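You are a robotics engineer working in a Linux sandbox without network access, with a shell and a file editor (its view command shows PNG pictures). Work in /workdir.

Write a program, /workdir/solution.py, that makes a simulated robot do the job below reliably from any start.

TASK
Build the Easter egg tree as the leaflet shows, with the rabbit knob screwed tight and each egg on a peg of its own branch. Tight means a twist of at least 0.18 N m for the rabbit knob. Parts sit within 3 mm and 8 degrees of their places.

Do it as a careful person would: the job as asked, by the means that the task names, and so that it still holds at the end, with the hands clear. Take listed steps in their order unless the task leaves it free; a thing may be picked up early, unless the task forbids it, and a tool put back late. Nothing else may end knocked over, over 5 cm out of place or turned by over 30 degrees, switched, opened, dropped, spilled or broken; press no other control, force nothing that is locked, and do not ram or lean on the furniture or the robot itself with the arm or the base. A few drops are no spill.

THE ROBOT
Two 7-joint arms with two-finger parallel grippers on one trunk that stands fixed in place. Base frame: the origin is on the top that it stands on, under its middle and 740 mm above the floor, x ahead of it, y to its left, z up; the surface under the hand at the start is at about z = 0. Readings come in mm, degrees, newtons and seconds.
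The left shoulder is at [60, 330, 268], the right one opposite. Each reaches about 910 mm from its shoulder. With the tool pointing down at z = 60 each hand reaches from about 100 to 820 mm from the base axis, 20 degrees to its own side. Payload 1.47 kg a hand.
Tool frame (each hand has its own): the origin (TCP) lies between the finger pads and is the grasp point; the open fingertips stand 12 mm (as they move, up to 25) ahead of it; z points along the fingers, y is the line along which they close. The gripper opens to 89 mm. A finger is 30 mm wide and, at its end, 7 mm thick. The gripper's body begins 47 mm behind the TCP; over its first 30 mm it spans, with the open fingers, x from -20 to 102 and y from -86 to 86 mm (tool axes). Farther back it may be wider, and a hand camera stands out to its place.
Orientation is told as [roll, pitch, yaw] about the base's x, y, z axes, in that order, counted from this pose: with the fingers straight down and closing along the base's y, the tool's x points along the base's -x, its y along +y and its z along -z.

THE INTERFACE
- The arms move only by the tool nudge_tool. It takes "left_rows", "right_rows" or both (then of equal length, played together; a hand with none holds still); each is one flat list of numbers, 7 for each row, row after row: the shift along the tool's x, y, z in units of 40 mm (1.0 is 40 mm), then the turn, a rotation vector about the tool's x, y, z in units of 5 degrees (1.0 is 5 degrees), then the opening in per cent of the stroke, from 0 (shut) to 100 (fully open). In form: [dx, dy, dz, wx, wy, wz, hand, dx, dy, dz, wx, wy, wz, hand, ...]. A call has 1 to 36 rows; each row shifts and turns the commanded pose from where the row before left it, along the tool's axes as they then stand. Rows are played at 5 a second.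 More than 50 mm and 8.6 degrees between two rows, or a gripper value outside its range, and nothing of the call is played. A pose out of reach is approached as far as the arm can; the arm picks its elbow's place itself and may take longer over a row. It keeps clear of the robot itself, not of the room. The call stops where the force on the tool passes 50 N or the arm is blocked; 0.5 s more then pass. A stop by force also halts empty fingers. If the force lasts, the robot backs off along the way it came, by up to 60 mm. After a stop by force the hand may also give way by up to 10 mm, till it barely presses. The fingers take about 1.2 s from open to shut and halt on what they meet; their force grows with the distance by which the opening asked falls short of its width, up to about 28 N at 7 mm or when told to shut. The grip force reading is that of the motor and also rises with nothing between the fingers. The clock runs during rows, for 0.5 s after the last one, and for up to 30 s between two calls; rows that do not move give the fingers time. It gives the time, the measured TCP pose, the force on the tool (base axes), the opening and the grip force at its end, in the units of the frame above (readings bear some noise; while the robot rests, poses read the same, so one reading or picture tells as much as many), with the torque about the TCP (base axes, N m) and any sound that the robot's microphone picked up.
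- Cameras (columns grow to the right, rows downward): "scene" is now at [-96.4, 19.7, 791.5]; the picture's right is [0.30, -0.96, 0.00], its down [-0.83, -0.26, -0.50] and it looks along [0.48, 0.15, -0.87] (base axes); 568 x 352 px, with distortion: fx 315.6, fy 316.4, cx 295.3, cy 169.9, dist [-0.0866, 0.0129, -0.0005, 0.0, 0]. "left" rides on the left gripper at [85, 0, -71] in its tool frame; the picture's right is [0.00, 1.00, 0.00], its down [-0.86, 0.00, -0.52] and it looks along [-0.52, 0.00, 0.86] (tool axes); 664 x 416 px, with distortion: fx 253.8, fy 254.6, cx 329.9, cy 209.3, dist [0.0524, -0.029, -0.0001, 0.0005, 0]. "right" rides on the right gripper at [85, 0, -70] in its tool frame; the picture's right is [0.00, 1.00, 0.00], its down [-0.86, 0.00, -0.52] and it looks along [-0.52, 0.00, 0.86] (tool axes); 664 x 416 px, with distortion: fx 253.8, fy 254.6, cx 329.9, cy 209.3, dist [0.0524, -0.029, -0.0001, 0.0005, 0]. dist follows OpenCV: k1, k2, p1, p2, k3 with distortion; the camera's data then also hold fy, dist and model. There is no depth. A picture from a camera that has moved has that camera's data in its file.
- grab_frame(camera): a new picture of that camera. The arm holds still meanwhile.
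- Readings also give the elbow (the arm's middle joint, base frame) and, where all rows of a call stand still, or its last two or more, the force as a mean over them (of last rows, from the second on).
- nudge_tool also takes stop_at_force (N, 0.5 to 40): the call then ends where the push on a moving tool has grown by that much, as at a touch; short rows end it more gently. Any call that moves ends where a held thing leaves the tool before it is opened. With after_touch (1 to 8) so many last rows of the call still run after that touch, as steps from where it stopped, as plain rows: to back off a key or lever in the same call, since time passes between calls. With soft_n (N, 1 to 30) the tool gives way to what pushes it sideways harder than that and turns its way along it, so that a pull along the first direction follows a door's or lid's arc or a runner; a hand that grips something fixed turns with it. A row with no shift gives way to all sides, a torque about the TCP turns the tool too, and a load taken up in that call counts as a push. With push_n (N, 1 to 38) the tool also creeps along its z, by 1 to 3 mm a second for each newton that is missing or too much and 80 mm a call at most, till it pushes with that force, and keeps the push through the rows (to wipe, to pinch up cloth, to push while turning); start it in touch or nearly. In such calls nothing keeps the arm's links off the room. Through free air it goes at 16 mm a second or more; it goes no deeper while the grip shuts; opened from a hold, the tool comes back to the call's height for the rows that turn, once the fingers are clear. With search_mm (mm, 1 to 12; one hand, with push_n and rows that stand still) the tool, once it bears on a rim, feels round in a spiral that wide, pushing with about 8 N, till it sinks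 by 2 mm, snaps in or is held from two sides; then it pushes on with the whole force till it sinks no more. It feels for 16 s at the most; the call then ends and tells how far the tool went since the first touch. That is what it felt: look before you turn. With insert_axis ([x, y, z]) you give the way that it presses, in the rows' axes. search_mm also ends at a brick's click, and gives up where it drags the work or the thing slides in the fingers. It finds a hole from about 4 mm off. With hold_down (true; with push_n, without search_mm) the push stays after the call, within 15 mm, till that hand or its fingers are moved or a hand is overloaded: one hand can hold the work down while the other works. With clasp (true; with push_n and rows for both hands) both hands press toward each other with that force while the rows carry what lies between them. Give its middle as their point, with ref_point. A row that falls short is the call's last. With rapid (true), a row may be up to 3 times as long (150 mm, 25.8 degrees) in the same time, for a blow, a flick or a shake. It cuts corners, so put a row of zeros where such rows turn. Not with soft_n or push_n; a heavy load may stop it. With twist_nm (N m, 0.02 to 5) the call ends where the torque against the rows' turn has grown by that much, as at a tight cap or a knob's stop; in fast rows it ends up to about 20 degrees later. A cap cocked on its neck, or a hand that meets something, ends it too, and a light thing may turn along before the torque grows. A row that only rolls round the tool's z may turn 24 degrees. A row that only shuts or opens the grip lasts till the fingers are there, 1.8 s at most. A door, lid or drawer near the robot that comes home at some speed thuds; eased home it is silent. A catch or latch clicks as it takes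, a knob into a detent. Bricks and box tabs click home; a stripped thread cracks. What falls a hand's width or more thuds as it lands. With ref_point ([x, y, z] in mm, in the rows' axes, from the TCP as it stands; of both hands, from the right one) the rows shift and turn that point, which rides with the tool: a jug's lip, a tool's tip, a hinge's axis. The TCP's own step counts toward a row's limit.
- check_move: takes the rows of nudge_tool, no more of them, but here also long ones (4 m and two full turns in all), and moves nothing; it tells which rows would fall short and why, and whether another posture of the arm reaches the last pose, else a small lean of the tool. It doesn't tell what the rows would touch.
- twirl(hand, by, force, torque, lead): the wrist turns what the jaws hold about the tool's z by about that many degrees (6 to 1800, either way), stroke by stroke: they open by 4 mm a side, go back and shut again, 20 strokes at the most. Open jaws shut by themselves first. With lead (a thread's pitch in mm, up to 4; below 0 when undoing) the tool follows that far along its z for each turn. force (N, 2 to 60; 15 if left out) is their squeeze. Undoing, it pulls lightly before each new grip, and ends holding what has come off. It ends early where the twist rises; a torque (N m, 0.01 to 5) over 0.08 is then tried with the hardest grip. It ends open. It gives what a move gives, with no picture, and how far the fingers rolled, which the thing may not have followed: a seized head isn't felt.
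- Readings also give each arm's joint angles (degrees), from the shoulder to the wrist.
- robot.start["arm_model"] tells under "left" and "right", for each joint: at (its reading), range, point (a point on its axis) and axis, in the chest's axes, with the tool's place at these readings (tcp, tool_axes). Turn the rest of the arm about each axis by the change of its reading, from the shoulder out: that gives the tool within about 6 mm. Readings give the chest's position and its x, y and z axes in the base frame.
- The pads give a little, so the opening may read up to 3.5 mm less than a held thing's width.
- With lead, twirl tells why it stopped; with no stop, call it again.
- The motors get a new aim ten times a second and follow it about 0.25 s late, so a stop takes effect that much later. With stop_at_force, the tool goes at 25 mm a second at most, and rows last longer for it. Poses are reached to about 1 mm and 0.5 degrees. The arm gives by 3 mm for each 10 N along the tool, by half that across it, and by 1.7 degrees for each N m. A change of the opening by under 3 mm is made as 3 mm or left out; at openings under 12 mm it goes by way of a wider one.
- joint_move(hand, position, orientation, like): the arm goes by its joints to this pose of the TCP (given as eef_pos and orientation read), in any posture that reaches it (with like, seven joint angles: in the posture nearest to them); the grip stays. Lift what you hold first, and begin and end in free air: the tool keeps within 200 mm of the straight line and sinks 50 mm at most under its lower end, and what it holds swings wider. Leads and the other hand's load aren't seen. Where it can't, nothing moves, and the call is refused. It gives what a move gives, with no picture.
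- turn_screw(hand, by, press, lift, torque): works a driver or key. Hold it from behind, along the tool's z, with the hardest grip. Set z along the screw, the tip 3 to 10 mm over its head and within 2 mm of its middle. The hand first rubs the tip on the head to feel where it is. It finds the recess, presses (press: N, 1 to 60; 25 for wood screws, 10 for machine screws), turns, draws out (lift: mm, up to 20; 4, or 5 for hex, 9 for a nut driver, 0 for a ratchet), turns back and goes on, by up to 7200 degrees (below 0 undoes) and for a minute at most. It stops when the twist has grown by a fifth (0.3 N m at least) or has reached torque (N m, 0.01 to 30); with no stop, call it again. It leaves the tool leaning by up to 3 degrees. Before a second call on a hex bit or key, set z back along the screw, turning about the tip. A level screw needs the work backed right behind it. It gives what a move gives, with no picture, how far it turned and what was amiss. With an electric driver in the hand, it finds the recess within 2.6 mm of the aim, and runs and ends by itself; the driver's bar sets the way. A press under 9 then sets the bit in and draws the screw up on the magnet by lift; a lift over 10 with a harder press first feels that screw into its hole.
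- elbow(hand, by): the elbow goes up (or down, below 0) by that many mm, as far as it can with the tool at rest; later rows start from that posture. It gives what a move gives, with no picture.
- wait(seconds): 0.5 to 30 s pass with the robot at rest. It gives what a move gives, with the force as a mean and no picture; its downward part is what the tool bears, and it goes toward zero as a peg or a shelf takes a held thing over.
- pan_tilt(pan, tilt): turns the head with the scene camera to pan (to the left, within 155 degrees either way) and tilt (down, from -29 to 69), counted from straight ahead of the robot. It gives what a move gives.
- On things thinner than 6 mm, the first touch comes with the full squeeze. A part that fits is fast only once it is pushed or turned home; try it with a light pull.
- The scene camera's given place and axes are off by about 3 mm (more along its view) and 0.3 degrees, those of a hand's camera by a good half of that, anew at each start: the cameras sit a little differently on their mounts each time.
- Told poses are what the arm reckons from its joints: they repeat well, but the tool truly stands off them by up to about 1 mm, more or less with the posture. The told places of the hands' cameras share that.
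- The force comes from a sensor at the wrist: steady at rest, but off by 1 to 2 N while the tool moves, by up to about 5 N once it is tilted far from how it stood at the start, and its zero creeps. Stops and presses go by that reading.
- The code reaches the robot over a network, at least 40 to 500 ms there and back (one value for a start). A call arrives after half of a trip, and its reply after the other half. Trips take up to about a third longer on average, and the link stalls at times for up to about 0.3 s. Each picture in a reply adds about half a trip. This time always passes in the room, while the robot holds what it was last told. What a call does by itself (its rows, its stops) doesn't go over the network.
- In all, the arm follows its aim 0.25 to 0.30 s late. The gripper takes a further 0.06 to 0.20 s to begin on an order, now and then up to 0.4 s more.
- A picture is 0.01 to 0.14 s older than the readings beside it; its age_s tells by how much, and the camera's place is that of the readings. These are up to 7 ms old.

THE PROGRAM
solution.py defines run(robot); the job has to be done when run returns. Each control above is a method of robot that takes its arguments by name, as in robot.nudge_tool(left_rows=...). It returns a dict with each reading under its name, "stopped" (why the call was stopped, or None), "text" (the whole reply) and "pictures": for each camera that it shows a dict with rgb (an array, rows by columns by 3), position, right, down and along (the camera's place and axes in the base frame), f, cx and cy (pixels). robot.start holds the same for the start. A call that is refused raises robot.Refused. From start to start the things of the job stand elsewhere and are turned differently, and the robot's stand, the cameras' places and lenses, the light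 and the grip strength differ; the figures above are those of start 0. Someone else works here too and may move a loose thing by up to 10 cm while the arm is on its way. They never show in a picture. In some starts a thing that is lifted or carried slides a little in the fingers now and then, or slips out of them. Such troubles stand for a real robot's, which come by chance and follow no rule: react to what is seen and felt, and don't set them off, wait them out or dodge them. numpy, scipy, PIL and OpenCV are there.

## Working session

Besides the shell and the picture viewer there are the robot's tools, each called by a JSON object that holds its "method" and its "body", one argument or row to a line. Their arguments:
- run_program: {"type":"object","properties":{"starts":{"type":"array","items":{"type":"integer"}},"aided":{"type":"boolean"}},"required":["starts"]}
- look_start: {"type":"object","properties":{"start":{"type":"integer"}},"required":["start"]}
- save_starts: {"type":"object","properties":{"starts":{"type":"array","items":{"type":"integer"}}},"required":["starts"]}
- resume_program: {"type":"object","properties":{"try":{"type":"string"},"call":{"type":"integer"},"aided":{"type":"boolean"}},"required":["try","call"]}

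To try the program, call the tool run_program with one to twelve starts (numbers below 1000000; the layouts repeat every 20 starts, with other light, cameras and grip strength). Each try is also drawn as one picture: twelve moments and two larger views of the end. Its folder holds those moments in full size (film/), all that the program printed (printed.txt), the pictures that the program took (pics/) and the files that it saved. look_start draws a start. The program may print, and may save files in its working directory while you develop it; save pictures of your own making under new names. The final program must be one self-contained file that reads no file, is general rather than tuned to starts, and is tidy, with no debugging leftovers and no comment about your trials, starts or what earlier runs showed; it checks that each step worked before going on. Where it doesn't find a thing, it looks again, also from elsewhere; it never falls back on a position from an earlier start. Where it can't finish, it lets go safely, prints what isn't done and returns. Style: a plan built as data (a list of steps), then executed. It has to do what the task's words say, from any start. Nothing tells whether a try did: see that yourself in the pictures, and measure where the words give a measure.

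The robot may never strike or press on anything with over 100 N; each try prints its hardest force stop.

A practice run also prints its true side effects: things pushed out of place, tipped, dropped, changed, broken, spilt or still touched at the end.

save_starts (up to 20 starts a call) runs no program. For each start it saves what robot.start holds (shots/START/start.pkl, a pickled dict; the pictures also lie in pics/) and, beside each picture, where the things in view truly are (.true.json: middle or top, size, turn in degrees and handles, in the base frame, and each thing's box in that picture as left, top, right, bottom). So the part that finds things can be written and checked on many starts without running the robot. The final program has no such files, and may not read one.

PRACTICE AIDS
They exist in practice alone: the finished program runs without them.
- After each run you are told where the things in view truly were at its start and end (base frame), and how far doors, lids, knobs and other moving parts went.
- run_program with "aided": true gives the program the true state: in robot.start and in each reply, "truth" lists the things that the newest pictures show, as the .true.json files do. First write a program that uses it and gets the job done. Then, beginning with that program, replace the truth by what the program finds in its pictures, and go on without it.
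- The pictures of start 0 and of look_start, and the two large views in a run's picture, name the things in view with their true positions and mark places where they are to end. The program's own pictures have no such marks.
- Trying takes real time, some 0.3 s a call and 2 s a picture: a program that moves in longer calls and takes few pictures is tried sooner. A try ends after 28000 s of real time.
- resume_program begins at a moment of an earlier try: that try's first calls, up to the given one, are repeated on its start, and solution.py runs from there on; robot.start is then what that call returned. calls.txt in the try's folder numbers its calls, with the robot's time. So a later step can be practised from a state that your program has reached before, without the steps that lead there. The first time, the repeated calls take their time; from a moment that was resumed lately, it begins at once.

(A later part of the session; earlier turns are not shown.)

```bash
cd /workdir/dev; cat p4_hand.py p5_arm.py p6_find.py
```

```text
# ---------------------------------------------------------------- the gripper

FULL_OPENING = 88.8
CAMERA_PLACE = (85.0, 0.0, -71.0)


def fingertip(opening):
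    """How far the fingertips stand ahead of the TCP; they swing on 55 mm links."""
    return 12 + 55 * (math.sqrt(1 - (0.645 - (FULL_OPENING - opening) / 110) ** 2) - 0.764)


def finger_boxes(opening, margin=0.0):
    """Fingers and their links, in the tool's frame."""
    half, tip = opening / 2, fingertip(opening)
    spans = [((-15, half, tip - 40), (15, half + 7, tip)), ((-12, half, tip - 42), (12, half + 12.5, tip - 8)),
             ((-13, min(half - 3, 14), -50), (13, half + 16, tip - 36 - 0.09 * opening)),
             ((-8, half, -62 - 0.25 * opening), (8, min(half + 50, 87), tip - 50 - 0.05 * opening))]
    boxes = [box(np.multiply(low, (1, side, 1)), np.multiply(high, (1, side, 1)))
             for low, high in spans for side in (-1, 1)]
    return [(middle, half_size + margin) for middle, half_size in boxes]


BODY_BOXES = [box((-21, -52, -62), (21, 52, -47)), box((-26, -52, -90), (26, 52, -62)),
              box((-38, -50, -190), (38, 50, -90)), box((-57, -16, -113), (-30, 16, -79))]
CAMERA_BOXES = [(pose((93, 0, -82), turn((0, -31, 0))), np.array([14.0, 15.0, 13.0])),
                (pose((60, 0, -104), turn((0, -31, 0))), np.array([30.0, 6.0, 6.0]))]
HAND_BALLS = np.array([(0, 0, -15, 75), (0, 0, -100, 75), (85, 0, -85, 50)])

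# Straight edges of the fully open finger that stand out against the room, as the hand's camera sees them.
FINGER_EDGES = [((-13.74, 44.4, -12.0), (-13.74, 44.4, 9.0)), ((-12.0, 44.4, 10.53), (11.0, 44.4, 10.53)),
                ((15.62, 52.02, 10.5), (15.62, 52.02, 5.0)), ((15.62, 46.7, 10.53), (15.62, 50.0, 10.53)),
                ((15.62, 52.75, -2.0), (15.62, 52.75, -20.0))]


def match_fingers(view, T, opening, reach):
    """The dark-to-light steps near the edges of the open fingers, with the tool at pose T."""
    points, normals = [], []
    for side, (a, b) in itertools.product((-1, 1), FINGER_EDGES):
        line = (np.linspace(a, b, 4 + int(math.dist(a, b) / 2)) + (0, (opening - FULL_OPENING) / 2, 0)) * (1, side, 1)
        ends = view.project(apply(T, [line[0], line[-1], (0, 47 * side, 2)]))
        normal = unit(ends[1] - ends[0])[::-1] * (1, -1)
        points.append(line)
        normals.append(np.tile(normal * np.sign(normal @ (ends[0] - ends[2])), (len(line), 1)))
    points, normals = np.concatenate(points), np.concatenate(normals)
    pixels = view.project(apply(T, points))
    if reach > 3:
        dark = np.median(view.sample(view.light, view.project(apply(T, [(x, y, 0) for x in (-6, 0, 6) for y in (-44, 44)]))))
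        offsets, weights = colour_edges(view, pixels, normals, np.clip((dark + 0.75 - view.light) / 0.6, 0, 1), reach, 9)
    else:
        offsets, weights = sharp_edges(view, pixels, normals, reach)
    return Match(points, pixels + offsets[:, None] * normals, normals, weights, reach)


def calibrate(view, tool, opening):
    """The true pose of a hand's camera in the tool's frame, found from the open fingers."""
    sigma = np.array([1.3, 1.3, 1.3, 0.12, 0.12, 0.12])
    found, pivot = Fit(tool, 0.0, 0), apply(inverse(tool), view.eye)
    for reach in (12, 8, 5, 2.5, 1.5, 1.5):
        found = settle(view, found.pose, tool, [match_fingers(view, found.pose, opening, reach)], sigma, pivot)
    return inverse(found.pose) @ view.camera


# ---------------------------------------------------------------- the arms' geometry

def tool_pose(position, facing, lean=0.0):
    """The tool with its camera toward the heading `facing`; a lean above 0 tips the hand toward the camera."""
    return pose(position, turn((0, 0, facing)) @ turn((0, lean, 0)) * (1, -1, -1))


def facing_of(T):
    return heading(T[:3, 1]) + 90


def lean_of(T):
    return math.degrees(math.atan2(-T[2, 0], -T[2, 2]))


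class Chain:
    """The joints of one arm. The methods take many postures at once, as rows of angles."""

    def __init__(self, model, chest):
        self.points = apply(chest, model["point"])
        self.axes = unit(np.array(model["axis"]) @ chest[:3, :3].T)
        self.rest = np.array(model["at"])
        self.rest_tool = chest @ pose(model["tcp"], nearest_rotation(model["tool_axes"]).T)
        self.low, self.high = np.array(model["range"]).T
        self.shoulder, self.sense = self.points[0], np.sign(self.axes[0, 2])
        self.twists = np.zeros((7, 4, 4))
        self.twists[:, :3, :3] = np.cross(np.eye(3), self.axes[:, None])
        self.twists[:, :3, 3] = np.cross(self.points, self.axes)

    def forward(self, joints):
        """The tool's pose, and a point on each joint's axis with its direction."""
        a = np.radians(joints - self.rest).T[..., None, None]
        twists = self.twists[:, None]
        steps = np.eye(4) + np.sin(a) * twists + (1 - np.cos(a)) * (twists @ twists)
        links = np.stack(list(itertools.accumulate(steps, np.matmul)), 1)
        points = (links[..., :3, :3] @ self.points[..., None])[..., 0] + links[..., :3, 3]
        return links[:, -1] @ self.rest_tool, points, (links[..., :3, :3] @ self.axes[..., None])[..., 0]

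    def toward(self, joints, targets, rounds):
        """The postures that reach the targets by the least turning of joints, and whether they do."""
        for _ in range(rounds):
            tool, points, axes = self.forward(joints)
            jacobian = np.concatenate([np.cross(axes, tool[:, None, :3, 3] - points) / 1000, axes], -1)
            swing = Rotation.from_matrix(targets[:, :3, :3] @ tool[:, :3, :3].swapaxes(1, 2)).as_rotvec()
            miss = np.c_[(targets[:, :3, 3] - tool[:, :3, 3]) / 1000, swing]
            pull = np.linalg.solve(jacobian.swapaxes(1, 2) @ jacobian + 1e-5 * np.eye(6), miss[..., None])
            step = np.degrees(jacobian @ pull)[..., 0]
            joints = joints + step * np.minimum(1, 25 / (np.abs(step).max(1, keepdims=True) + 1e-9))
        return joints, np.abs(step).max(1) < 1.5

    def plain(self, targets, swivel=0.0):
        """The postures at the targets with the elbow up, or swung aside by `swivel`."""
        seeds = []
        for T in targets:
            azimuth = self.polar(shifted(T, -200 * T[:3, 2]))[1]
            roll = wrapped(facing_of(T) - azimuth)
            seeds.append([self.sense * azimuth - swivel, 0, swivel, 120, 0, 60, -self.sense * roll])
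        return self.toward(np.array(seeds), np.array(targets), 14)

    def follow(self, joints, path):
        """The postures that the arm passes on a path, or None if it cannot keep to it."""
        postures = [np.asarray(joints, float)]
        for T in path:
            joints, reached = self.toward(postures[-1][None], T[None], 2)
            if not reached[0] or self.slack(joints)[0] < 0 or np.abs(joints[0] - postures[-1]).max() > 22:
                return None
            postures.append(joints[0])
        return np.array(postures)

    def slack(self, joints):
        """How many degrees are left before a joint comes near its stop or the arm near full stretch."""
        return np.minimum(np.minimum(joints - self.low, self.high - joints).min(-1) - 5, joints[..., 3] - 32)

    def polar(self, T):
        """A tool pose as distance and azimuth from the shoulder, height, facing from that azimuth, and lean."""
        offset = T[:2, 3] - self.shoulder[:2]
        return np.array([np.linalg.norm(offset), heading(offset), T[2, 3], wrapped(facing_of(T) - heading(offset)),
                         lean_of(T)])

    def from_polar(self, distance, azimuth, height, roll, lean):
        position = apply(spun(azimuth, (*self.shoulder[:2], 0)), (distance, 0, height))
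        return tool_pose(position, azimuth + roll, lean)

    def path(self, waypoints, stride=36.0):
        """Poses through the waypoints, a stride apart at most, that swing round the shoulder."""
        poses = []
        for a, b in itertools.pairwise(waypoints):
            start, end = self.polar(a), self.polar(b)
            change = end - start
            if abs(change[3]) > 330:
                change[3] = wrapped(change[3])
            length = math.hypot(change[0], change[2], math.radians(change[1]) * max(start[0], end[0]))
            count = math.ceil(max(length, 4.6 * math.hypot(change[1] + change[3], change[4])) / stride)
            poses += [self.from_polar(*(start + change * k / count)) for k in range(1, count)] + [b]
        return poses

    def balls(self, joints):
        """Balls that cover the links from the upper arm to the wrist."""
        _, points, _ = self.forward(joints)
        spans = [(0, 2, 0.5, 72), (0, 2, 0.8, 72), (2, 3, 0.5, 92), (3, 4, 0.25, 72), (3, 4, 0.5, 64), (3, 4, 0.75, 60),
                 (4, 5, 0, 62)]
        balls = [np.c_[points[:, a] + share * (points[:, b] - points[:, a]), np.full(len(points), radius)]
                 for a, b, share, radius in spans]
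        tool = self.forward(joints)[0]
        balls += [np.c_[tool[:, :3, 3] - back * tool[:, :3, 2], np.full(len(points), 46)] for back in (190, 245)]
        return np.stack(balls, 1)

    def column_balls(self):
        """Balls that cover the arm's foot and column, with the room that the robot keeps round them."""
        return np.array([(*self.shoulder[:2], z, 67) for z in np.linspace(10, self.shoulder[2], 9)])

    def resting_balls(self, joints):
        """Balls that cover the shoulder's housing and the links, with the room that the robot keeps round them."""
        axis = self.forward(joints[None])[2][0, 1] * self.sense
        housing = [(*(self.shoulder + out * axis + up * Z), 68) for out, up in ((35, 0), (70, 0), (60, 60), (25, 90))]
        return np.r_[housing, self.balls(joints[None])[0] + (0, 0, 0, 20)]


def hand_boxes(opening):
    return [*finger_boxes(opening), *BODY_BOXES, *CAMERA_BOXES]


class Obstacles:
    """What a hand has to keep clear of: balls, large boxes and the table."""

    def __init__(self, balls, boxes):
        self.balls, self.boxes = np.concatenate(balls), boxes

    def gaps(self, tools, boxes):
        """For each box riding on the tool, its least distance from anything over these poses."""
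        tools, points = np.array(tools), corners(boxes)
        local = (self.balls[:, :3] - tools[:, None, :3, 3]) @ tools[:, :3, :3]
        radii = np.broadcast_to(self.balls[:, 3], local.shape[:2])
        outside = np.maximum(points.min((0, 1)) - local, local - points.max((0, 1))).max(-1)
        near = outside - radii < 30
        gaps = (box_gaps(local[near], boxes) - radii[near]).min(1, initial=30)
        points = points[:, None] @ tools[:, :3, :3].swapaxes(1, 2) + tools[:, None, :3, 3]
        return np.minimum(gaps, np.minimum(box_gaps(points, self.boxes).min(0), points[..., 2] + 1).min((1, 2)))

    def arm_gap(self, chain, postures):
        """For each posture, the least distance of the arm's links from anything but its own base."""
        links = chain.balls(postures)
        others = self.balls[np.linalg.norm(self.balls[:, :2] - chain.shoulder[:2], axis=1) > 60]
        apart = cdist(links[..., :3].reshape(-1, 3), others[:, :3]) - others[:, 3]
        gaps = np.minimum(apart.min(1).reshape(links.shape[:2]), box_gaps(links[..., :3], self.boxes).min(0))
        return (np.minimum(gaps, links[..., 2]) - links[..., 3]).min(1)


# ---------------------------------------------------------------- finding things

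LEAFLET_WIDTH, LEAFLET_LENGTH, LEAFLET_LEAN = 420.0, 305.0, 30.0
# The leaflet stands in the middle of the table's far side; these are counted from its foot.
TABLE_LOW, TABLE_HIGH, WALL = np.array([-560.0, -620.0]), np.array([213.0, 620.0]), 228.0
MAST_BOXES = [box((-52, -52, 0), (52, 52, 110)), box((-120, -28, 110), (30, 28, 390))]

Sighting = namedtuple("Sighting", "thing support colour contrast share")


def find_leaflet(views):
    """The place on the table of the middle of the leaflet's lower edge: a bright sheet on a darker ground."""
    half, slope = LEAFLET_WIDTH / 2, turn((0, LEAFLET_LEAN, 0))
    rim = [((0, y, 6), -Z) for y in np.linspace(-half + 10, half - 10, 16)]
    rim += [((0, side * half, z), side * Y) for side in (-1, 1) for z in np.linspace(15, 130, 8)]
    places = np.array([(x, y, 0.0) for x in range(400, 700, 5) for y in range(-250, 400, 5)])
    score = np.zeros(len(places))
    for view in views:
        inner, outer = (view.project(places[:, None] + np.array([p + step * n for p, n in rim]) @ slope.T)
                        for step in (-5, 8))
        seen = ((inner > 0) & (inner < view.size - 1)).all(-1)
        step = view.sample(view.light, inner) - view.sample(view.light, outer)
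        score += ((np.clip(step, -0.2, 0.6) - 0.1) * seen).sum(1)
    return places[score.argmax()] if score.max() > 6 else None


def table_tone(view):
    grid = np.array([(x, y, 0.0) for x in np.linspace(130, 480, 16) for y in np.linspace(-430, 430, 36)])
    return np.median(view.sample(view.chroma, view.project(grid[view.shows(grid)])), axis=0)


def lying(shape, position, direction):
    """The pose of a round part that lies on its side at a position on the ground, its top toward a heading."""
    middle = np.add(position, (0, 0, shape.width / 2))
    return spun(direction, middle) @ pose(axes=turn((0, 90, 0))) @ pose((0, 0, -shape.middle))


def guesses(view, shape, pixels, ground):
    """Poses of the shape that a patch of its colour may stand for, the likeliest first."""
    spots = view.on_level(pixels, ground + shape.middle)[:, :2]
    centre, sides, direction = cv2.minAreaRect(spots.astype(np.float32))
    if shape.spins is not ALL_ROUND:
        length, width = 2 * shape.boxes[0][1][:2]
        fits = -25 < max(sides) - length < 30 and min(sides) > 0.6 * width
        return [spun(direction + 90 * (sides[1] > sides[0]), (*centre, ground))] if fits else []
    if max(sides) > 150 or min(sides) < 0.45 * shape.width:
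        return []
    centre = np.r_[view.on_level(pixels.mean(0, keepdims=True), ground + shape.middle)[0, :2], ground]
    axis = heading(np.linalg.eigh(np.cov(spots.T))[1][:, 1])
    on_side = [lying(shape, centre, axis + k) for k in (0, 180, 90, 270)]
    return [*on_side, pose(centre)] if shape.family == "knob" else [pose(centre), *on_side]


def measure(thing, view, other_boxes, reach=10.0):
    """Fits a thing that rests on level ground to one view."""
    shape = thing.shape
    spin = 0 if thing.upright and shape.spins is ALL_ROUND else 8 if thing.upright else 25
    sigma = np.array([reach, reach, 0, 0, 0, spin], float)
    found = fit(view, thing.pose, shape, sigma, other_boxes, reach)
    seen = Thing(thing.kind, found.pose, float(np.sum((view.eye - thing.middle) ** 2) / view.eye[2]))
    return Sighting(seen, found.support, *colour_match(view, found.pose, shape, other_boxes))


def whole_branch(view, branch, other_boxes):
    """Whether the view shows both ends of the branch, and the hole half way between them."""
    half = BRANCH_LENGTHS[branch.kind] / 2
    beyond = apply(branch.pose, [(x, 0, BRANCH_THICKNESS) for x in (-half - 9, half + 9)])
    hole, *wood = view.sample(view.light, view.project(apply(branch.pose, [(x, 0, BRANCH_THICKNESS) for x in (0, -15, 15)])))
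    return view.shows(beyond, other_boxes).all() and hole < min(wood) - 0.12


def covers(view, thing, pixels):
    """Which of the pixels lie on the thing as the view shows it."""
    hull = cv2.convexHull(view.project(corners(thing.boxes).reshape(-1, 3)).astype(np.float32))
    return np.array([cv2.pointPolygonTest(hull, (float(u), float(v)), True) > -1.5 for u, v in pixels])


def patches(view, tone):
    """The patches of one colour as arrays of pixels, the largest first."""
    mask = cv2.morphologyEx((view.tone(tone) > 0.5).astype(np.uint8), cv2.MORPH_OPEN, np.ones((3, 3), np.uint8))
    if tone in EGG_COLOURS:
        mask = cv2.morphologyEx(mask, cv2.MORPH_CLOSE, np.ones((7, 7), np.uint8))
    count, labels, stats, _ = cv2.connectedComponentsWithStats(mask, connectivity=4)
    for label in sorted(range(1, count), key=lambda k: -stats[k, cv2.CC_STAT_AREA]):
        area = stats[label, cv2.CC_STAT_AREA]
        if area >= 25:
            yield np.argwhere(labels == label)[::1 + area // 600, ::-1].astype(float), area


def identify(view, tone, pixels, ground, other_boxes, expected):
    """The part that explains a patch of colour best, if any does and enough of it shows.

    Agreeing with an earlier view counts in favour; an egg or bead that has fallen over needs stronger signs.
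    """
    trials = [*expected, *(Thing(kind, T) for kind, shape in SHAPES.items() if shape.tone == tone
                           for T in guesses(view, shape, pixels, ground))]
    best, best_score = None, 0.0
    for trial in trials:
        seen, family = measure(trial, view, other_boxes), trial.shape.family
        familiar = any(alike(old, seen.thing) for old in expected)
        fallen = family != "knob" and not trial.upright
        if seen.support < (0.65 if fallen and not familiar else 0.45) or seen.contrast < 0.45:
            continue
        if family == "branch" and not whole_branch(view, seen.thing, other_boxes):
            continue
        score = (seen.support + seen.contrast + 2 * covers(view, seen.thing, pixels[::4]).mean() + 0.3 * familiar
                 - fallen * (0.1 + seen.thing.distance / 1000) - 0.1 * (family == "knob" and trial.upright))
        if score > best_score:
            best, best_score = seen, score
        if score > 3.6 and family != "knob":
            break
    return best if best and best.share >= (0.6 if best.thing.shape.spins is ALL_ROUND else 0.8) else None


class Table:
    """What is known of the table: the leaflet, the foot, the parts built onto it and the loose parts.

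    `ghosts` are parts that seemed to be there from afar, but were not on a closer look.
    """

    def __init__(self, leaflet):
        self.leaflet = leaflet
        half = LEAFLET_WIDTH / 2 + 4
        self.fixtures = [*moved_boxes(pose(leaflet, turn((0, LEAFLET_LEAN, 0))),
                                      [box((-3, -half, -60), (140, half, LEAFLET_LENGTH + 4))]),
                         box((leaflet[0] + WALL, -2000, -100), (leaflet[0] + WALL + 500, 2000, 1500))]
        self.foot, self.built, self.loose, self.ghosts = None, {}, [], []

    @property
    def tree(self):
        return [self.foot, *self.built.values()] if self.foot else []

    def things(self, but=None):
        return [thing for thing in (*self.tree, *self.loose) if thing is not but]

    def boxes(self, but=None):
        return [self.fixtures[0], *(b for thing in self.things(but) for b in thing.boxes)]

    def inset(self, points):
        """How far inside the table's edges the points lie."""
        offset = np.asarray(points)[..., :2] - self.leaflet[:2]
        return np.minimum(offset - TABLE_LOW, TABLE_HIGH - offset).min(-1)

    def ground(self, point):
        """The height of what a part at this point would rest on: the foot's plate or the table."""
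        return PLATE_TOP if self.foot and box_gaps(point * (1, 1, 0) + Z, self.foot.boxes[:1])[0] < 0 else 0.0

    def move_tree(self, foot):
        """Takes a new measurement of the foot, and the parts built onto it along with it."""
        found = foot.pose if angle(foot.pose[:3, 0], self.foot.pose[:3, 0]) < 90 else foot.pose @ spun(180)
        for thing in self.built.values():
            thing.pose = found @ inverse(self.foot.pose) @ thing.pose
        self.foot.pose, self.foot.distance = found, foot.distance

    def carrier(self, place):
        return next(thing for thing in self.built.values() if thing.kind == place.on)

    def target(self, place):
        if place.on:
            return self.carrier(place).pose @ pose((place.end * peg_reach(place.on), 0, place.height))
        return self.foot.pose @ spun(place.turn, (0, 0, place.height))

    def add(self, place):
        self.built[place] = Thing(place.kind, self.target(place))

    def forget(self, thing):
        self.loose = [other for other in self.loose if other is not thing]
        self.ghosts.append(thing)

    def impossible(self, thing):
        """Whether a part would have to be inside the foot, or lie inside a standing part."""
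        solid = self.tree[:1] if thing.upright else [other for other in self.things(but=thing) if other.upright]
        return any(overlap(thing, other) for other in solid)

    def neighbours(self, things):
        """The loose parts that lie close to these, the closest first."""
        others = [other for other in self.loose if other not in things]
        gaps = [min(gap_between(other, thing) for thing in things) for other in others]
        return [others[k] for k in np.argsort(gaps) if gaps[k] < 60]

    def explain(self, view, tone, pixels, size, found):
        """The loose part or foot that a patch of that size in square mm stands for, besides those found."""
        def cover(thing):
            return thing.shape.tone == tone and covers(view, thing, pixels[::12]).mean()

        known = [*self.built.values(), *found]
        if any(cover(thing) > 0.6 for thing in known):
            return None
        maybe_foot = tone == "white" and size > 4000
        ground = 0.0 if maybe_foot else self.ground(view.on_level(pixels, PLATE_TOP + 12).mean(0))
        screens = [b for thing in (*known, *([] if maybe_foot else self.tree[:1])) for b in thing.boxes]
        return identify(view, tone, pixels, ground, [self.fixtures[0], *screens],
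                        [thing for thing in self.loose if cover(thing) > 0.4])

    def sightings(self, view, near, radius):
        """The parts that a view shows within a radius of a point, built ones left out."""
        found = []
        for tone in (*EGG_COLOURS, "green", "white", "wood"):
            for pixels, area in patches(view, tone):
                spots = view.on_level(pixels, 18)
                free = (self.inset(spots) > 5) & view.shows(spots, self.fixtures[:1], margin=0)
                if not free.any():
                    continue
                middle = spots[free].mean(0)
                size = area * free.mean() / view.pixels_per_mm(middle) ** 2
                if size > 200 and np.linalg.norm((middle - near)[:2]) < radius:
                    seen = self.explain(view, tone, pixels[free], size, found)
                    found += [seen.thing] if seen else []
        return [thing for thing in found
                if not any(alike(ghost, thing) and thing.distance > ghost.distance - 50 for ghost in self.ghosts)]

    def observe(self, view, near=np.zeros(3), radius=2000.0):
        """Brings the loose parts up to date from a view, and returns those that it shows."""
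        shown = []
        for thing in self.sightings(view, near, radius):
            if thing.kind == "foot":
                self.foot = self.foot or thing
                if thing.distance < self.foot.distance or not alike(self.foot, thing):
                    self.move_tree(thing)
                continue
            same = [old for old in self.loose if old.shape.tone == thing.shape.tone and overlap(old, thing)]
            self.ghosts += [old for old in same if old.distance > thing.distance + 100 and not alike(old, thing)]
            if same and thing.distance > same[0].distance + 100 and alike(same[0], thing):
                thing = same[0]
            self.loose = [old for old in self.loose if old not in same] + [thing]
            shown.append(thing)
        self.loose = [thing for thing in self.loose if not self.impossible(thing)]
        for thing in [t for t in self.loose if t not in shown and np.linalg.norm((t.middle - near)[:2]) < radius]:
            seen = measure(thing, view, self.boxes(but=thing))
            if seen.share > 0.4 and seen.support > 0.5 and seen.contrast > 0.5:
                if seen.thing.distance < thing.distance + 100:
                    thing.pose, thing.distance = seen.thing.pose, seen.thing.distance
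                shown.append(thing)
            elif seen.share > 0.5 and seen.contrast < 0.25:
                self.loose.remove(thing)
        return shown


def gap_between(a, b):
    return (cdist(a.balls[:, :3], b.balls[:, :3]) - a.balls[:, 3:] - b.balls[:, 3]).min()


def overlap(a, b):
    """Whether two measurements put their parts in the same space."""
    return gap_between(a, b) < -7


def alike(a, b):
    """Whether two measurements agree, as well as they can from where they were taken."""
    return (a.kind == b.kind and angle(a.pose[:3, 2], b.pose[:3, 2]) < 20
            and np.linalg.norm((a.middle - b.middle)[:2]) < 2 + 0.015 * max(a.distance, b.distance))
```

```bash
cd /workdir/dev; cat p7_robot.py p8_plan.py
```

```text
# ---------------------------------------------------------------- driving an arm

FINGER_ROOM = 15.0
EMPTY_GRIP = 18.0


class Trouble(Exception):
    """Something went wrong that calls for a new look and another attempt."""


def nearest_on(path, T):
    """The pose on a path that lies nearest to T."""
    poses = [pose(a[:3, 3] + share * (b[:3, 3] - a[:3, 3]), turn(share * turn_between(a, b)) @ a[:3, :3])
             for a, b in itertools.pairwise(path) for share in np.linspace(0, 1, 9)]
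    return min(poses, key=lambda P: separation(P, T))


class Hand:
    """One arm with its gripper and camera.

    `tool` is the measured pose and `aim` the commanded one; `load` is the held part, posed in the tool's frame.
    """

    def __init__(self, robot, side):
        start = robot.start
        self.robot, self.side = robot, side
        self.chain = Chain(start["arm_model"][side], pose(start["chest position"], np.array(start["chest axes"]).T))
        self.read(start)
        self.aim, self.grip, self.load = self.tool, FULL_OPENING, None
        self.mount = calibrate(View(start["pictures"][side]), self.tool, self.opening)

    def read(self, reply):
        value = {name: reply[f"{self.side}_{name}"]
                 for name in ("eef_pos", "orientation", "joint angles", "gripper_width", "force")}
        axes = Rotation.from_euler("xyz", value["orientation"], degrees=True).as_matrix() @ DOWN
        self.tool = pose(value["eef_pos"], axes)
        self.joints, self.opening = np.array(value["joint angles"]), value["gripper_width"]
        self.force = np.array(value["force"])

    def call(self, name, **arguments):
        try:
            reply = getattr(self.robot, name)(**arguments)
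        except self.robot.Refused as refusal:
            raise Trouble(f"{name} was refused: {refusal}") from None
        self.read(reply)
        return reply

    def rows(self, path):
        rows = []
        for a, b in itertools.pairwise([self.aim, *path]):
            step = inverse(a) @ b
            rows.append([*step[:3, 3] / 40, *turn_between(np.eye(4), step) / 5, 100 * self.grip / FULL_OPENING])
        return np.array(rows)

    def play(self, path, **options):
        """Plays a path; gives the reason if it was stopped."""
        for k in range(0, len(path), 36):
            part = path[k:k + 36]
            reply = self.call("nudge_tool", **{self.side + "_rows": self.rows(part).ravel().tolist()}, **options)
            if reply["stopped"]:
                self.aim = nearest_on([self.aim, *part], self.tool)
                return reply["stopped"]
            self.aim = part[-1]
        return None

    def travel(self, path):
        """Plays a path through free air and comes to rest at its end."""
        stopped = self.play([*path, path[-1]])
        self.check_load()
        if stopped or separation(self.tool, path[-1]) > 6:
            self.aim = self.tool
            raise Trouble(f"the {self.side} hand did not arrive: {stopped or 'out of reach'}")

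    def go(self, *waypoints, stride=36.0):
        self.travel(self.chain.path([self.aim, *waypoints], stride))

    def lift(self, height):
        self.go(shifted(self.aim, height * Z), stride=20)

    def feel(self, legs, force):
        """Moves gently along (pose, stride) legs, making up for the arm's lag; tells whether it touched something."""
        path = [self.aim]
        for goal, stride in legs:
            trimmed = pose(goal[:3, 3] + (self.aim[:3, 3] - self.tool[:3, 3]) * (1, 1, 0),
                           turn(turn_between(self.tool, self.aim)) @ goal[:3, :3])
            path += self.chain.path([path[-1], trimmed], stride)
        stopped = self.play(path[1:], stop_at_force=force)
        self.check_load()
        return stopped is not None

    def swing(self, goal, posture):
        """Takes the empty hand by its joints to a pose high above everything."""
        orientation = Rotation.from_matrix(goal[:3, :3] @ DOWN).as_euler("xyz", degrees=True)
        self.call("joint_move", hand=self.side, position=goal[:3, 3].tolist(), orientation=orientation.tolist(),
                  like=posture.tolist())
        self.aim = self.tool
        if separation(self.tool, goal) > 10:
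            raise Trouble(f"the {self.side} arm did not swing round")

        self.grip = opening
        self.play([self.aim, self.aim])

    def twirl(self, degrees, torque):
        """One stroke of the wrist on a screw with a pitch of 1 mm; tells whether the twist rose to the torque."""
        reply = self.call("twirl", hand=self.side, by=degrees, force=20, torque=torque, lead=1.0)
        self.aim = self.tool
        return "rose to the torque" in reply["text"]

    def twist(self, degrees, torque, push):
        """Turns what lies between the fingers slowly, pressing down on it; tells whether the twist rose to the torque."""
        opening = self.grip
        self.set_grip(0)
        stopped = self.play([self.aim @ spun(max(turned, 0)) for turned in range(-4, degrees, 4)],
                            push_n=push, twist_nm=torque)
        self.aim = self.tool
        self.set_grip(opening)
        return "torque" in (stopped or "")

    def check_load(self):
        if self.load and self.opening < EMPTY_GRIP:
            part = self.let_go()
            raise Trouble(f"the {part.kind} slipped out of the {self.side} hand")

    def let_go(self):
        """Opens the fingers a little, and gives the part where it was held."""
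        part, self.load = Thing(self.load.kind, self.tool @ self.load.pose, 300), None
        self.set_grip(part.shape.width + FINGER_ROOM)
        return part

    def holding_at(self, target):
        """The nearest tool pose that puts the load at the target."""
        part = self.tool @ self.load.pose
        axis = np.cross(part[:3, 2], target[:3, 2])
        axes = turn(unit(axis) * angle(part[:3, 2], target[:3, 2])) @ part[:3, :3]
        if self.load.shape.spins is not ALL_ROUND:
            axes = min((target[:3, :3], (target @ spun(180))[:3, :3]), key=lambda R: angle(R[:, 0], part[:3, 0]))
        return pose(target[:3, 3], axes) @ inverse(self.load.pose)

    def boxes(self):
        return [*hand_boxes(self.opening), *(self.load.boxes if self.load else ())]

    def screens(self, own_camera):
        """Boxes round the arm, where they may hide things from a camera."""
        links = np.r_[self.chain.column_balls()[1::2], self.chain.resting_balls(self.joints)[:-2]] - (0, 0, 0, 17)
        hand = [*finger_boxes(self.opening, 1.0), *BODY_BOXES, *([] if own_camera else CAMERA_BOXES)]
        return [box(b[:3] - 0.8 * b[3], b[:3] + 0.8 * b[3]) for b in links] + moved_boxes(self.tool, hand)


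# ---------------------------------------------------------------- choosing grasps and ways

Grasp = namedtuple("Grasp", "pose cost")
Approach = namedtuple("Approach", "cost tool roll")
Move = namedtuple("Move", "cost hand thing grasp pick place rise aside gate posture", defaults=(None, None))

SAFE_HEIGHT = 360.0
SET_DOWN_RISE, HOVER = 60.0, 22.0
ROOMY, CRAMPED = 24.0, 7.0
HANDY = (290.0, 540.0)
SWIVELS = (0, 40, -40)
PARKINGS = (60, 135, 100)
SIDE_STEPS = [np.zeros(3), *(apply(spun(direction), (far, 0, far / 3)) for far in (30, 80) for direction in range(0, 360, 45))]
TREE_ROOM, SITE_ROOM = 200.0, 80.0
# Where the hand is while it sets an egg on one of the outermost pegs, in the foot's frame.
OVER_PEGS = np.array([(115, 0, 136), (-115, 0, 136), (0, 94, 184), (0, -94, 184)])


def grasp(shape, height, bite, lean=0.0, offset=0.0, cost=0.0):
    """A grasp in the part's frame, with the fingertips `bite` past a point at that height and offset."""
    return Grasp(tool_pose((offset, 0, height), 0, lean) @ pose((0, 0, bite - fingertip(shape.width))), cost)


def fitting_grasps(kind):
    """The grasps by which a part can be put on the tree, the best first."""
    shape = SHAPES[kind]
    if shape.family == "branch":
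        offsets = [x for x in (0, 20, 42, 58, 76, 88) if x < BRANCH_LENGTHS[kind] / 2 - 18]
        return [grasp(shape, 7, 4.5, offset=x, cost=x / 30) for x in offsets]
    if shape.family == "bead":
        return [grasp(shape, 18, 9), grasp(shape, 21, 8, 41, cost=2)]
    if shape.family == "egg":
        return [grasp(shape, 20, 8, lean, cost=abs(lean) / 8) for lean in (0, 10, -12, 20, -25, 30, 38, -38)]
    return [grasp(shape, 13, 8)]


def handling_grasps(thing, stand_up):
    """The grasps by which a part can be moved on the table, or stood up if it lies on its side."""
    shape = thing.shape
    if shape.family == "branch":
        offsets = [x for x in (0, 25, -25, 50, -50, 80, -80) if abs(x) < BRANCH_LENGTHS[thing.kind] / 2 - 18]
        return [grasp(shape, 7 + abs(lean) / 6, 4.5 - abs(lean) / 15, lean, x, abs(x) / 30 + abs(lean) / 8)
                for x in offsets for lean in (0, -25, 25)]
    if thing.upright:
        return [grasp(shape, max(shape.middle, 17), 6, lean, cost=abs(lean) / 10) for lean in (0, -15, 15, -30, 30, -45, -58)]
    if stand_up:
        return [grasp(shape, max(shape.middle, 18), 3, lean, cost=cost)
                for lean, cost in ((-55, 0), (-60, 0.5), (35, 1), (-65, 1.5), (30, 2))]
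    return [grasp(shape, shape.middle + along, 6, lean, cost=abs(abs(lean) - 90) / 10 + abs(along) / 4)
            for lean in (90, -90, 70, -70, 110, -110, 45, -135) for along in ((0,) if shape.family == "egg" else (0, 12, -9))]


def crowding(gaps):
    """The cost of the gaps between the hand's boxes and other things."""
    return np.inf if gaps.min() < 2 else float((np.maximum(14 - gaps, 0) ** 2).sum() / 60)


def rising(T, rise, stride=14):
    return [shifted(T, Z * h) for h in np.linspace(0, rise, 2 + int(rise / stride))]


def pick_rise(thing, tool):
    """How far above its grasp the hand waits, so that the fingertips are well over the part."""
    top = (thing.balls[:, 2] + thing.balls[:, 3]).max()
    return max(top, 36) + 36 - apply(tool, (0, 0, fingertip(thing.shape.width)))[2]


def varied(moves):
    """The moves in their order, leaving out those whose pick or place has come up twice already."""
    uses = Counter()
    for move in moves:
        ends = [id(move.pick), id(move.place)]
        if max(uses[end] for end in ends) < 2:
            uses.update(ends)
            yield move


def blind_spots(tool, middle, rise, boxes):
    """How many of two spots are hidden from a waiting hand's camera: one at a part's place, one `rise` above it."""
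    eye = apply(tool, CAMERA_PLACE) + rise * Z
    toward = unit((eye - middle) * (1, 1, 0))
    return crosses(middle + np.array([12 * toward - 6 * Z, 20 * toward + (rise - 6) * Z]), eye, boxes).sum()


@functools.cache
def parking(chain, aside):
    """The pose and the posture in which an arm waits, turned outward by that angle."""
    park = chain.from_polar(430, aside * np.sign(chain.shoulder[1]), SAFE_HEIGHT + 30, 0, 0)
    return park, chain.plain([park])[0][0]


class Planner:
    """Finds out which hand can take a part where, and by which way.

    The idle arm waits turned `aside`; `failed` moves count against their like.
    """

    def __init__(self, table, hands):
        self.table, self.hands = table, hands
        self.aside, self.failed = PARKINGS[0], []

    def obstacles(self, hand=None, but=None):
        """All that is in the way of a hand; with no hand given, only what stands still."""
        balls = [thing.balls for thing in self.table.things(but)] + [h.chain.column_balls() for h in self.hands]
        if hand:
            other = next(h for h in self.hands if h is not hand)
            park, posture = parking(other.chain, self.aside)
            balls += [other.chain.resting_balls(posture), moved_balls(park, HAND_BALLS)]
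        return Obstacles(balls, [*self.table.fixtures, *MAST_BOXES, box((-200, -45, 390), (-10, 45, 850))])

    def doubt(self, hand, tool):
        return sum(3 for move in self.failed for T in (move.pick, move.place) if move.hand is hand
                   and np.linalg.norm(T[:3, 3] - tool[:3, 3]) < 15 and np.linalg.norm(turn_between(T, tool)) < 25)

    def approaches(self, thing, poses, hold, rise=None):
        """For each hand, the tool poses by which it can come straight down on a part at one of these poses."""
        shape, still, screens = thing.shape, self.obstacles(but=thing), self.table.boxes(but=thing)
        boxes, tools, waiting, costs = hand_boxes(shape.width + FINGER_ROOM), [], [], []
        for T, spin in itertools.product(poses, shape.spins):
            tool, middle = T @ spun(spin) @ hold, apply(T, (0, 0, shape.middle))
            if abs(tool[2, 1]) < 0.1 and tool[2, 2] < -0.35:
                height = rise or pick_rise(thing, tool)
                cost = crowding(still.gaps(rising(tool, height), boxes))
                if cost < np.inf:
                    tools.append(tool)
                    waiting.append(shifted(tool, height * Z))
                    costs.append(cost + 3 * blind_spots(tool, middle, height, screens)
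                                 + np.linalg.norm(middle - thing.middle) / 400)
        result = {hand: [] for hand in self.hands}
        for hand in self.hands if tools else ():
            strain = self.strain(hand, [*tools, *waiting], self.obstacles(hand, thing)).reshape(2, -1).max(0)
            result[hand] = sorted((Approach(costs[k] + strain[k] + self.doubt(hand, tools[k]), tools[k],
                                            hand.chain.polar(tools[k])[3])
                                   for k in np.flatnonzero(strain < np.inf)), key=lambda a: a.cost)
        return result

    @staticmethod
    def strain(hand, tools, obstacles):
        """For each tool pose, the cost of the arm's coming near its stops or near other things."""
        least = np.full(len(tools), np.inf)
        for swivel in SWIVELS:
            todo = np.flatnonzero(least > 3)
            if todo.size:
                postures, reached = hand.chain.plain(np.array(tools)[todo], swivel)
                slack, gap = hand.chain.slack(postures), obstacles.arm_gap(hand.chain, postures)
                cost = (np.maximum(25 - slack, 0) + np.maximum(25 - gap, 0)) / 8 + np.abs(postures[:, 6]) / 400
                cost[~reached | (slack < 0) | (gap < 0)] = np.inf
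                least[todo] = np.minimum(least[todo], cost + abs(swivel) / 30)
        return least

    @staticmethod
    def way_out(T, boxes, obstacles):
        """The pose beside T from which the hand has the most room to go straight up, that room, and if it will do."""
        enough = min(ROOMY, obstacles.gaps([T], boxes).min())
        best, most = T, -np.inf
        for step in SIDE_STEPS:
            column = [shifted(T, step / 2), *rising(shifted(T, step), max(SAFE_HEIGHT - 30 - T[2, 3], 0), 22)]
            room = min(enough, obstacles.gaps(column, boxes).min())
            if room > most + 2:
                best, most = column[1], room
                if most > enough - 2:
                    break
        return best, most, most > np.clip(enough - 2, 1, CRAMPED)

    def paths(self, hand, start, goal, boxes, obstacles, choosy=False):
        """Clear paths between two poses: the lowest, the lowest at a handy distance from the shoulder, a high one."""
        chain = hand.chain
        ends, rooms, will_do = zip(*(self.way_out(T, boxes, obstacles) for T in (start, goal)))
        if choosy and not all(will_do):
            return
        levels = range(int(min(start[2, 3], goal[2, 3])), 420, 45)
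        for span, heights in (((0, 1000), levels), (HANDY, levels), (HANDY, [SAFE_HEIGHT])):
            for level in heights:
                over = [chain.from_polar(np.clip(distance, *span), azimuth, max(height, level), roll, lean)
                        for distance, azimuth, height, roll, lean in map(chain.polar, ends)]
                waypoints = [start, ends[0], *over, ends[1], goal]
                if obstacles.gaps(chain.path(waypoints, 18), boxes).min() >= min(rooms) - 4:
                    yield chain.path(waypoints, 36 if min(rooms) > 15 else 24)
                    break

    @staticmethod
    def route(hand, joints, paths, obstacles):
        """The first of the paths that the arm can follow with its links clear, and its last posture; or None."""
        for path in paths:
            postures = hand.chain.follow(joints, path)
            if postures is not None and obstacles.arm_gap(hand.chain, postures).min() > 0:
                return path, postures[-1]
        return None

    def way(self, hand, goal):
        """A path on which a hand can take its load from where it is to a pose, or None."""
        around = self.obstacles(hand)
        found = self.route(hand, hand.joints, self.paths(hand, hand.aim, goal, hand.boxes(), around), around)
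        return found and found[0]

    def gate(self, hand, T):
        """A roomy pose high over T, or more toward the front, from which the hand comes down to it."""
        distance, azimuth, _, roll, _ = hand.chain.polar(T)
        around, boxes = self.obstacles(hand), hand_boxes(FULL_OPENING)
        for share in (1, 0.9, 0.8, 0.7, 0.6):
            gate = hand.chain.from_polar(np.clip(distance, *HANDY), share * azimuth, SAFE_HEIGHT, roll, 0)
            if around.gaps([gate], boxes).min() > 25:
                break
        return gate

    def rehearse(self, move):
        """Goes through a whole move in thought; gives it with the posture to begin in, or None."""
        hand, chain, shape = move.hand, move.hand.chain, move.thing.shape
        around = self.obstacles(hand, move.thing)
        over_pick = shifted(move.pick, Z * pick_rise(move.thing, move.pick))
        over_place = shifted(move.place, Z * move.rise)
        loaded = [*hand_boxes(shape.width), *moved_boxes(inverse(move.grasp), shape.boxes)]
        gate = self.gate(hand, over_pick)
        legs = [self.paths(hand, gate, over_pick, hand_boxes(shape.width + FINGER_ROOM), self.obstacles(hand), True),
                [chain.path([over_pick, move.pick, over_pick])],
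                self.paths(hand, over_pick, over_place, loaded, around, True),
                [chain.path([over_place, move.place, over_place])]]
        for swivel, *attempt in zip(SWIVELS, *(itertools.tee(leg, len(SWIVELS)) for leg in legs)):
            (posture,), (reached,) = chain.plain([gate], swivel)
            way = reached and (None, posture)
            for paths in attempt:
                way = way and self.route(hand, way[1], paths, around)
            if way:
                return move._replace(gate=gate, posture=posture)
        return None

    def best_move(self, thing, grasps, targets, rise):
        """The easiest move that takes a part to one of the target poses, coming down on it from `rise` above."""
        best, before = None, self.aside
        spots = np.array([T[:2, 3] for T in (thing.pose, *targets[:1])])
        by_a_shoulder = cdist(spots, [hand.chain.shoulder[:2] for hand in self.hands]).min() < 270
        for self.aside in PARKINGS if by_a_shoulder else PARKINGS[:1]:
            best = self.better_move(best, thing, grasps, targets, rise)
        self.aside = before
        return best

    def better_move(self, best, thing, grasps, targets, rise):
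        """A move that is easier than the best so far, or else that one."""
        for hold in sorted(grasps, key=lambda g: g.cost):
            if best and best.cost < hold.cost + np.linalg.norm(best.place[:3, 3] - thing.middle) / 400 + 1.5:
                break
            picks = self.approaches(thing, [thing.pose], hold.pose)
            places = self.approaches(thing, targets if any(picks.values()) else [], hold.pose, rise)
            for hand in sorted(self.hands, key=lambda h: sum(a.cost for a in picks[h][:1] + places[h][:1])):
                moves = [Move(hold.cost + a.cost + b.cost + abs(a.roll - b.roll) / 200, hand, thing, hold.pose,
                              a.tool, b.tool, rise, self.aside) for a in picks[hand] for b in places[hand]]
                moves = sorted((m for m in moves if not best or m.cost < best.cost - 0.3), key=lambda m: m.cost)
                best = next(filter(None, map(self.rehearse, itertools.islice(varied(moves), 8))), best)
        return best

    def free_spots(self, thing):
        """Roomy places on the table, the handiest first."""
        grid = np.array([(x, y, 0.0) for x in range(130, 520, 25) for y in range(-560, 561, 25)])
        around = self.obstacles(but=thing)
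        room = np.minimum((cdist(grid[:, :2], around.balls[:, :2]) - around.balls[:, 3]).min(1),
                          np.minimum(box_gaps(grid + 20 * Z, around.boxes).min(0), self.table.inset(grid) - 40))
        room[np.linalg.norm(grid - self.table.foot.pose[:3, 3], axis=1) < TREE_ROOM] = 0
        reach = np.array([np.linalg.norm(grid[:, :2] - hand.chain.shoulder[:2], axis=1) for hand in self.hands])
        merit = (np.minimum(room, 110) - np.maximum(np.abs(reach - 420) - 150, 0).sum(0) / 5
                 - np.linalg.norm(grid - thing.middle, axis=1) / 25)
        spots = []
        for k in np.argsort(-merit):
            if room[k] > 35 and all(np.linalg.norm(grid[k] - spot) > 70 for spot in spots):
                spots.append(grid[k])
        return spots[:8]

    def resting_poses(self, thing, upright):
        """Poses in which a part could be set down on the table."""
        shape, around = thing.shape, self.obstacles(but=thing)
        if upright:
            turns = range(0, 180, 20) if shape.family == "branch" else (0,)
            poses = [spun(degrees, spot) for spot in self.free_spots(thing) for degrees in turns]
        else:
            poses = [lying(shape, spot, degrees) for spot in self.free_spots(thing) for degrees in range(0, 360, 30)]
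        return [T for T in poses if around.gaps([shifted(T, 12 * Z)], shape.boxes).min() > 12]

    def way_down(self, hand):
        """A tool pose, with a clear way to it, in which the hand's load rests on the table; or None."""
        part = Thing(hand.load.kind, hand.tool @ hand.load.pose)
        for upright in (True, False) if part.shape.spins is ALL_ROUND else (True,):
            places = self.approaches(part, self.resting_poses(part, upright), inverse(hand.load.pose), SET_DOWN_RISE)[hand]
            roll = hand.chain.polar(hand.tool)[3]
            for place in sorted(places, key=lambda a: a.cost + abs(a.roll - roll) / 100)[:10]:
                if self.way(hand, shifted(place.tool, SET_DOWN_RISE * Z)):
                    return place.tool
        return None

    def shift_move(self, thing, target=None, rise=None, depth=2):
        """A move on the table that stands a part up if it can; with a target, one after which the part can get there."""
        for stand_up in (True,) if thing.upright else (True, False)[:depth]:
            poses = self.resting_poses(thing, stand_up)
            for _ in range(4):
                move = self.best_move(thing, handling_grasps(thing, stand_up), poses, SET_DOWN_RISE)
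                if move is None:
                    break
                if target is None or self.leads_on(move, target, rise):
                    return move
                poses = [T for T in poses if flat_distance(T, move.place @ inverse(move.grasp)) > 5]
        return None

    def leads_on(self, move, target, rise):
        thing, before = move.thing, move.thing.pose
        thing.pose = move.place @ inverse(move.grasp)
        onward = (self.best_move(thing, fitting_grasps(thing.kind), [target], rise) if thing.upright
                  else self.shift_move(thing, target, rise, 1))
        thing.pose = before
        return onward is not None

    def hemmed_in(self, thing, place):
        """Whether a part lies so near the tree that it cannot be taken from there to its place with ease."""
        if np.linalg.norm((thing.middle - self.table.foot.middle)[:2]) > TREE_ROOM - 20:
            return False
        move = thing.upright and self.best_move(thing, fitting_grasps(thing.kind), [self.table.target(place)],
                                                tip_height(place) + HOVER)
        return not move or move.cost > 9

    def in_the_way(self, places):
        """The loose parts that will be hemmed in by the tree when their turn comes."""
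        later = copy.copy(self.table)
        later.built = dict(later.built)
        for k, place in enumerate(places):
            later.loose = [thing for thing in later.loose if any(thing.kind == p.kind for p in places[k:])]
            yield from (thing for thing in later.loose
                        if thing.kind == place.kind and Planner(later, self.hands).hemmed_in(thing, place))
            later.add(place)

    def site_room(self, T):
        """The room for the hand over the outermost pegs, were the foot at this pose."""
        spots, columns = apply(T, OVER_PEGS), np.concatenate([hand.chain.column_balls() for hand in self.hands])
        return min((cdist(spots, columns[:, :3]) - columns[:, 3]).min(),
                   box_gaps(spots, [*self.table.fixtures, *MAST_BOXES]).min())

    def foot_move(self):
        """A short move that takes the foot away from a cramped site; None if there is no need or no way."""
        foot = self.table.foot
        if self.site_room(foot.pose) > SITE_ROOM:
            return None
        around = self.obstacles(but=foot)
        steps = itertools.product((0, 12, -12, 24, -24), (20, 42), range(0, 360, 30))
        ways = ([shifted(foot.pose @ spun(share * degrees), apply(spun(direction), (share * far, 0, 12)))
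                 for share in (0.5, 1)] for degrees, far, direction in steps)
        sites = [shifted(way[-1], -12 * Z) for way in ways if around.gaps(way, foot.shape.boxes).min() > 8]
        site = max([foot.pose, *sites], key=self.site_room)
        return self.best_move(foot, [grasp(foot.shape, POST_TOP - 16, 10)], [site], HOVER)
```

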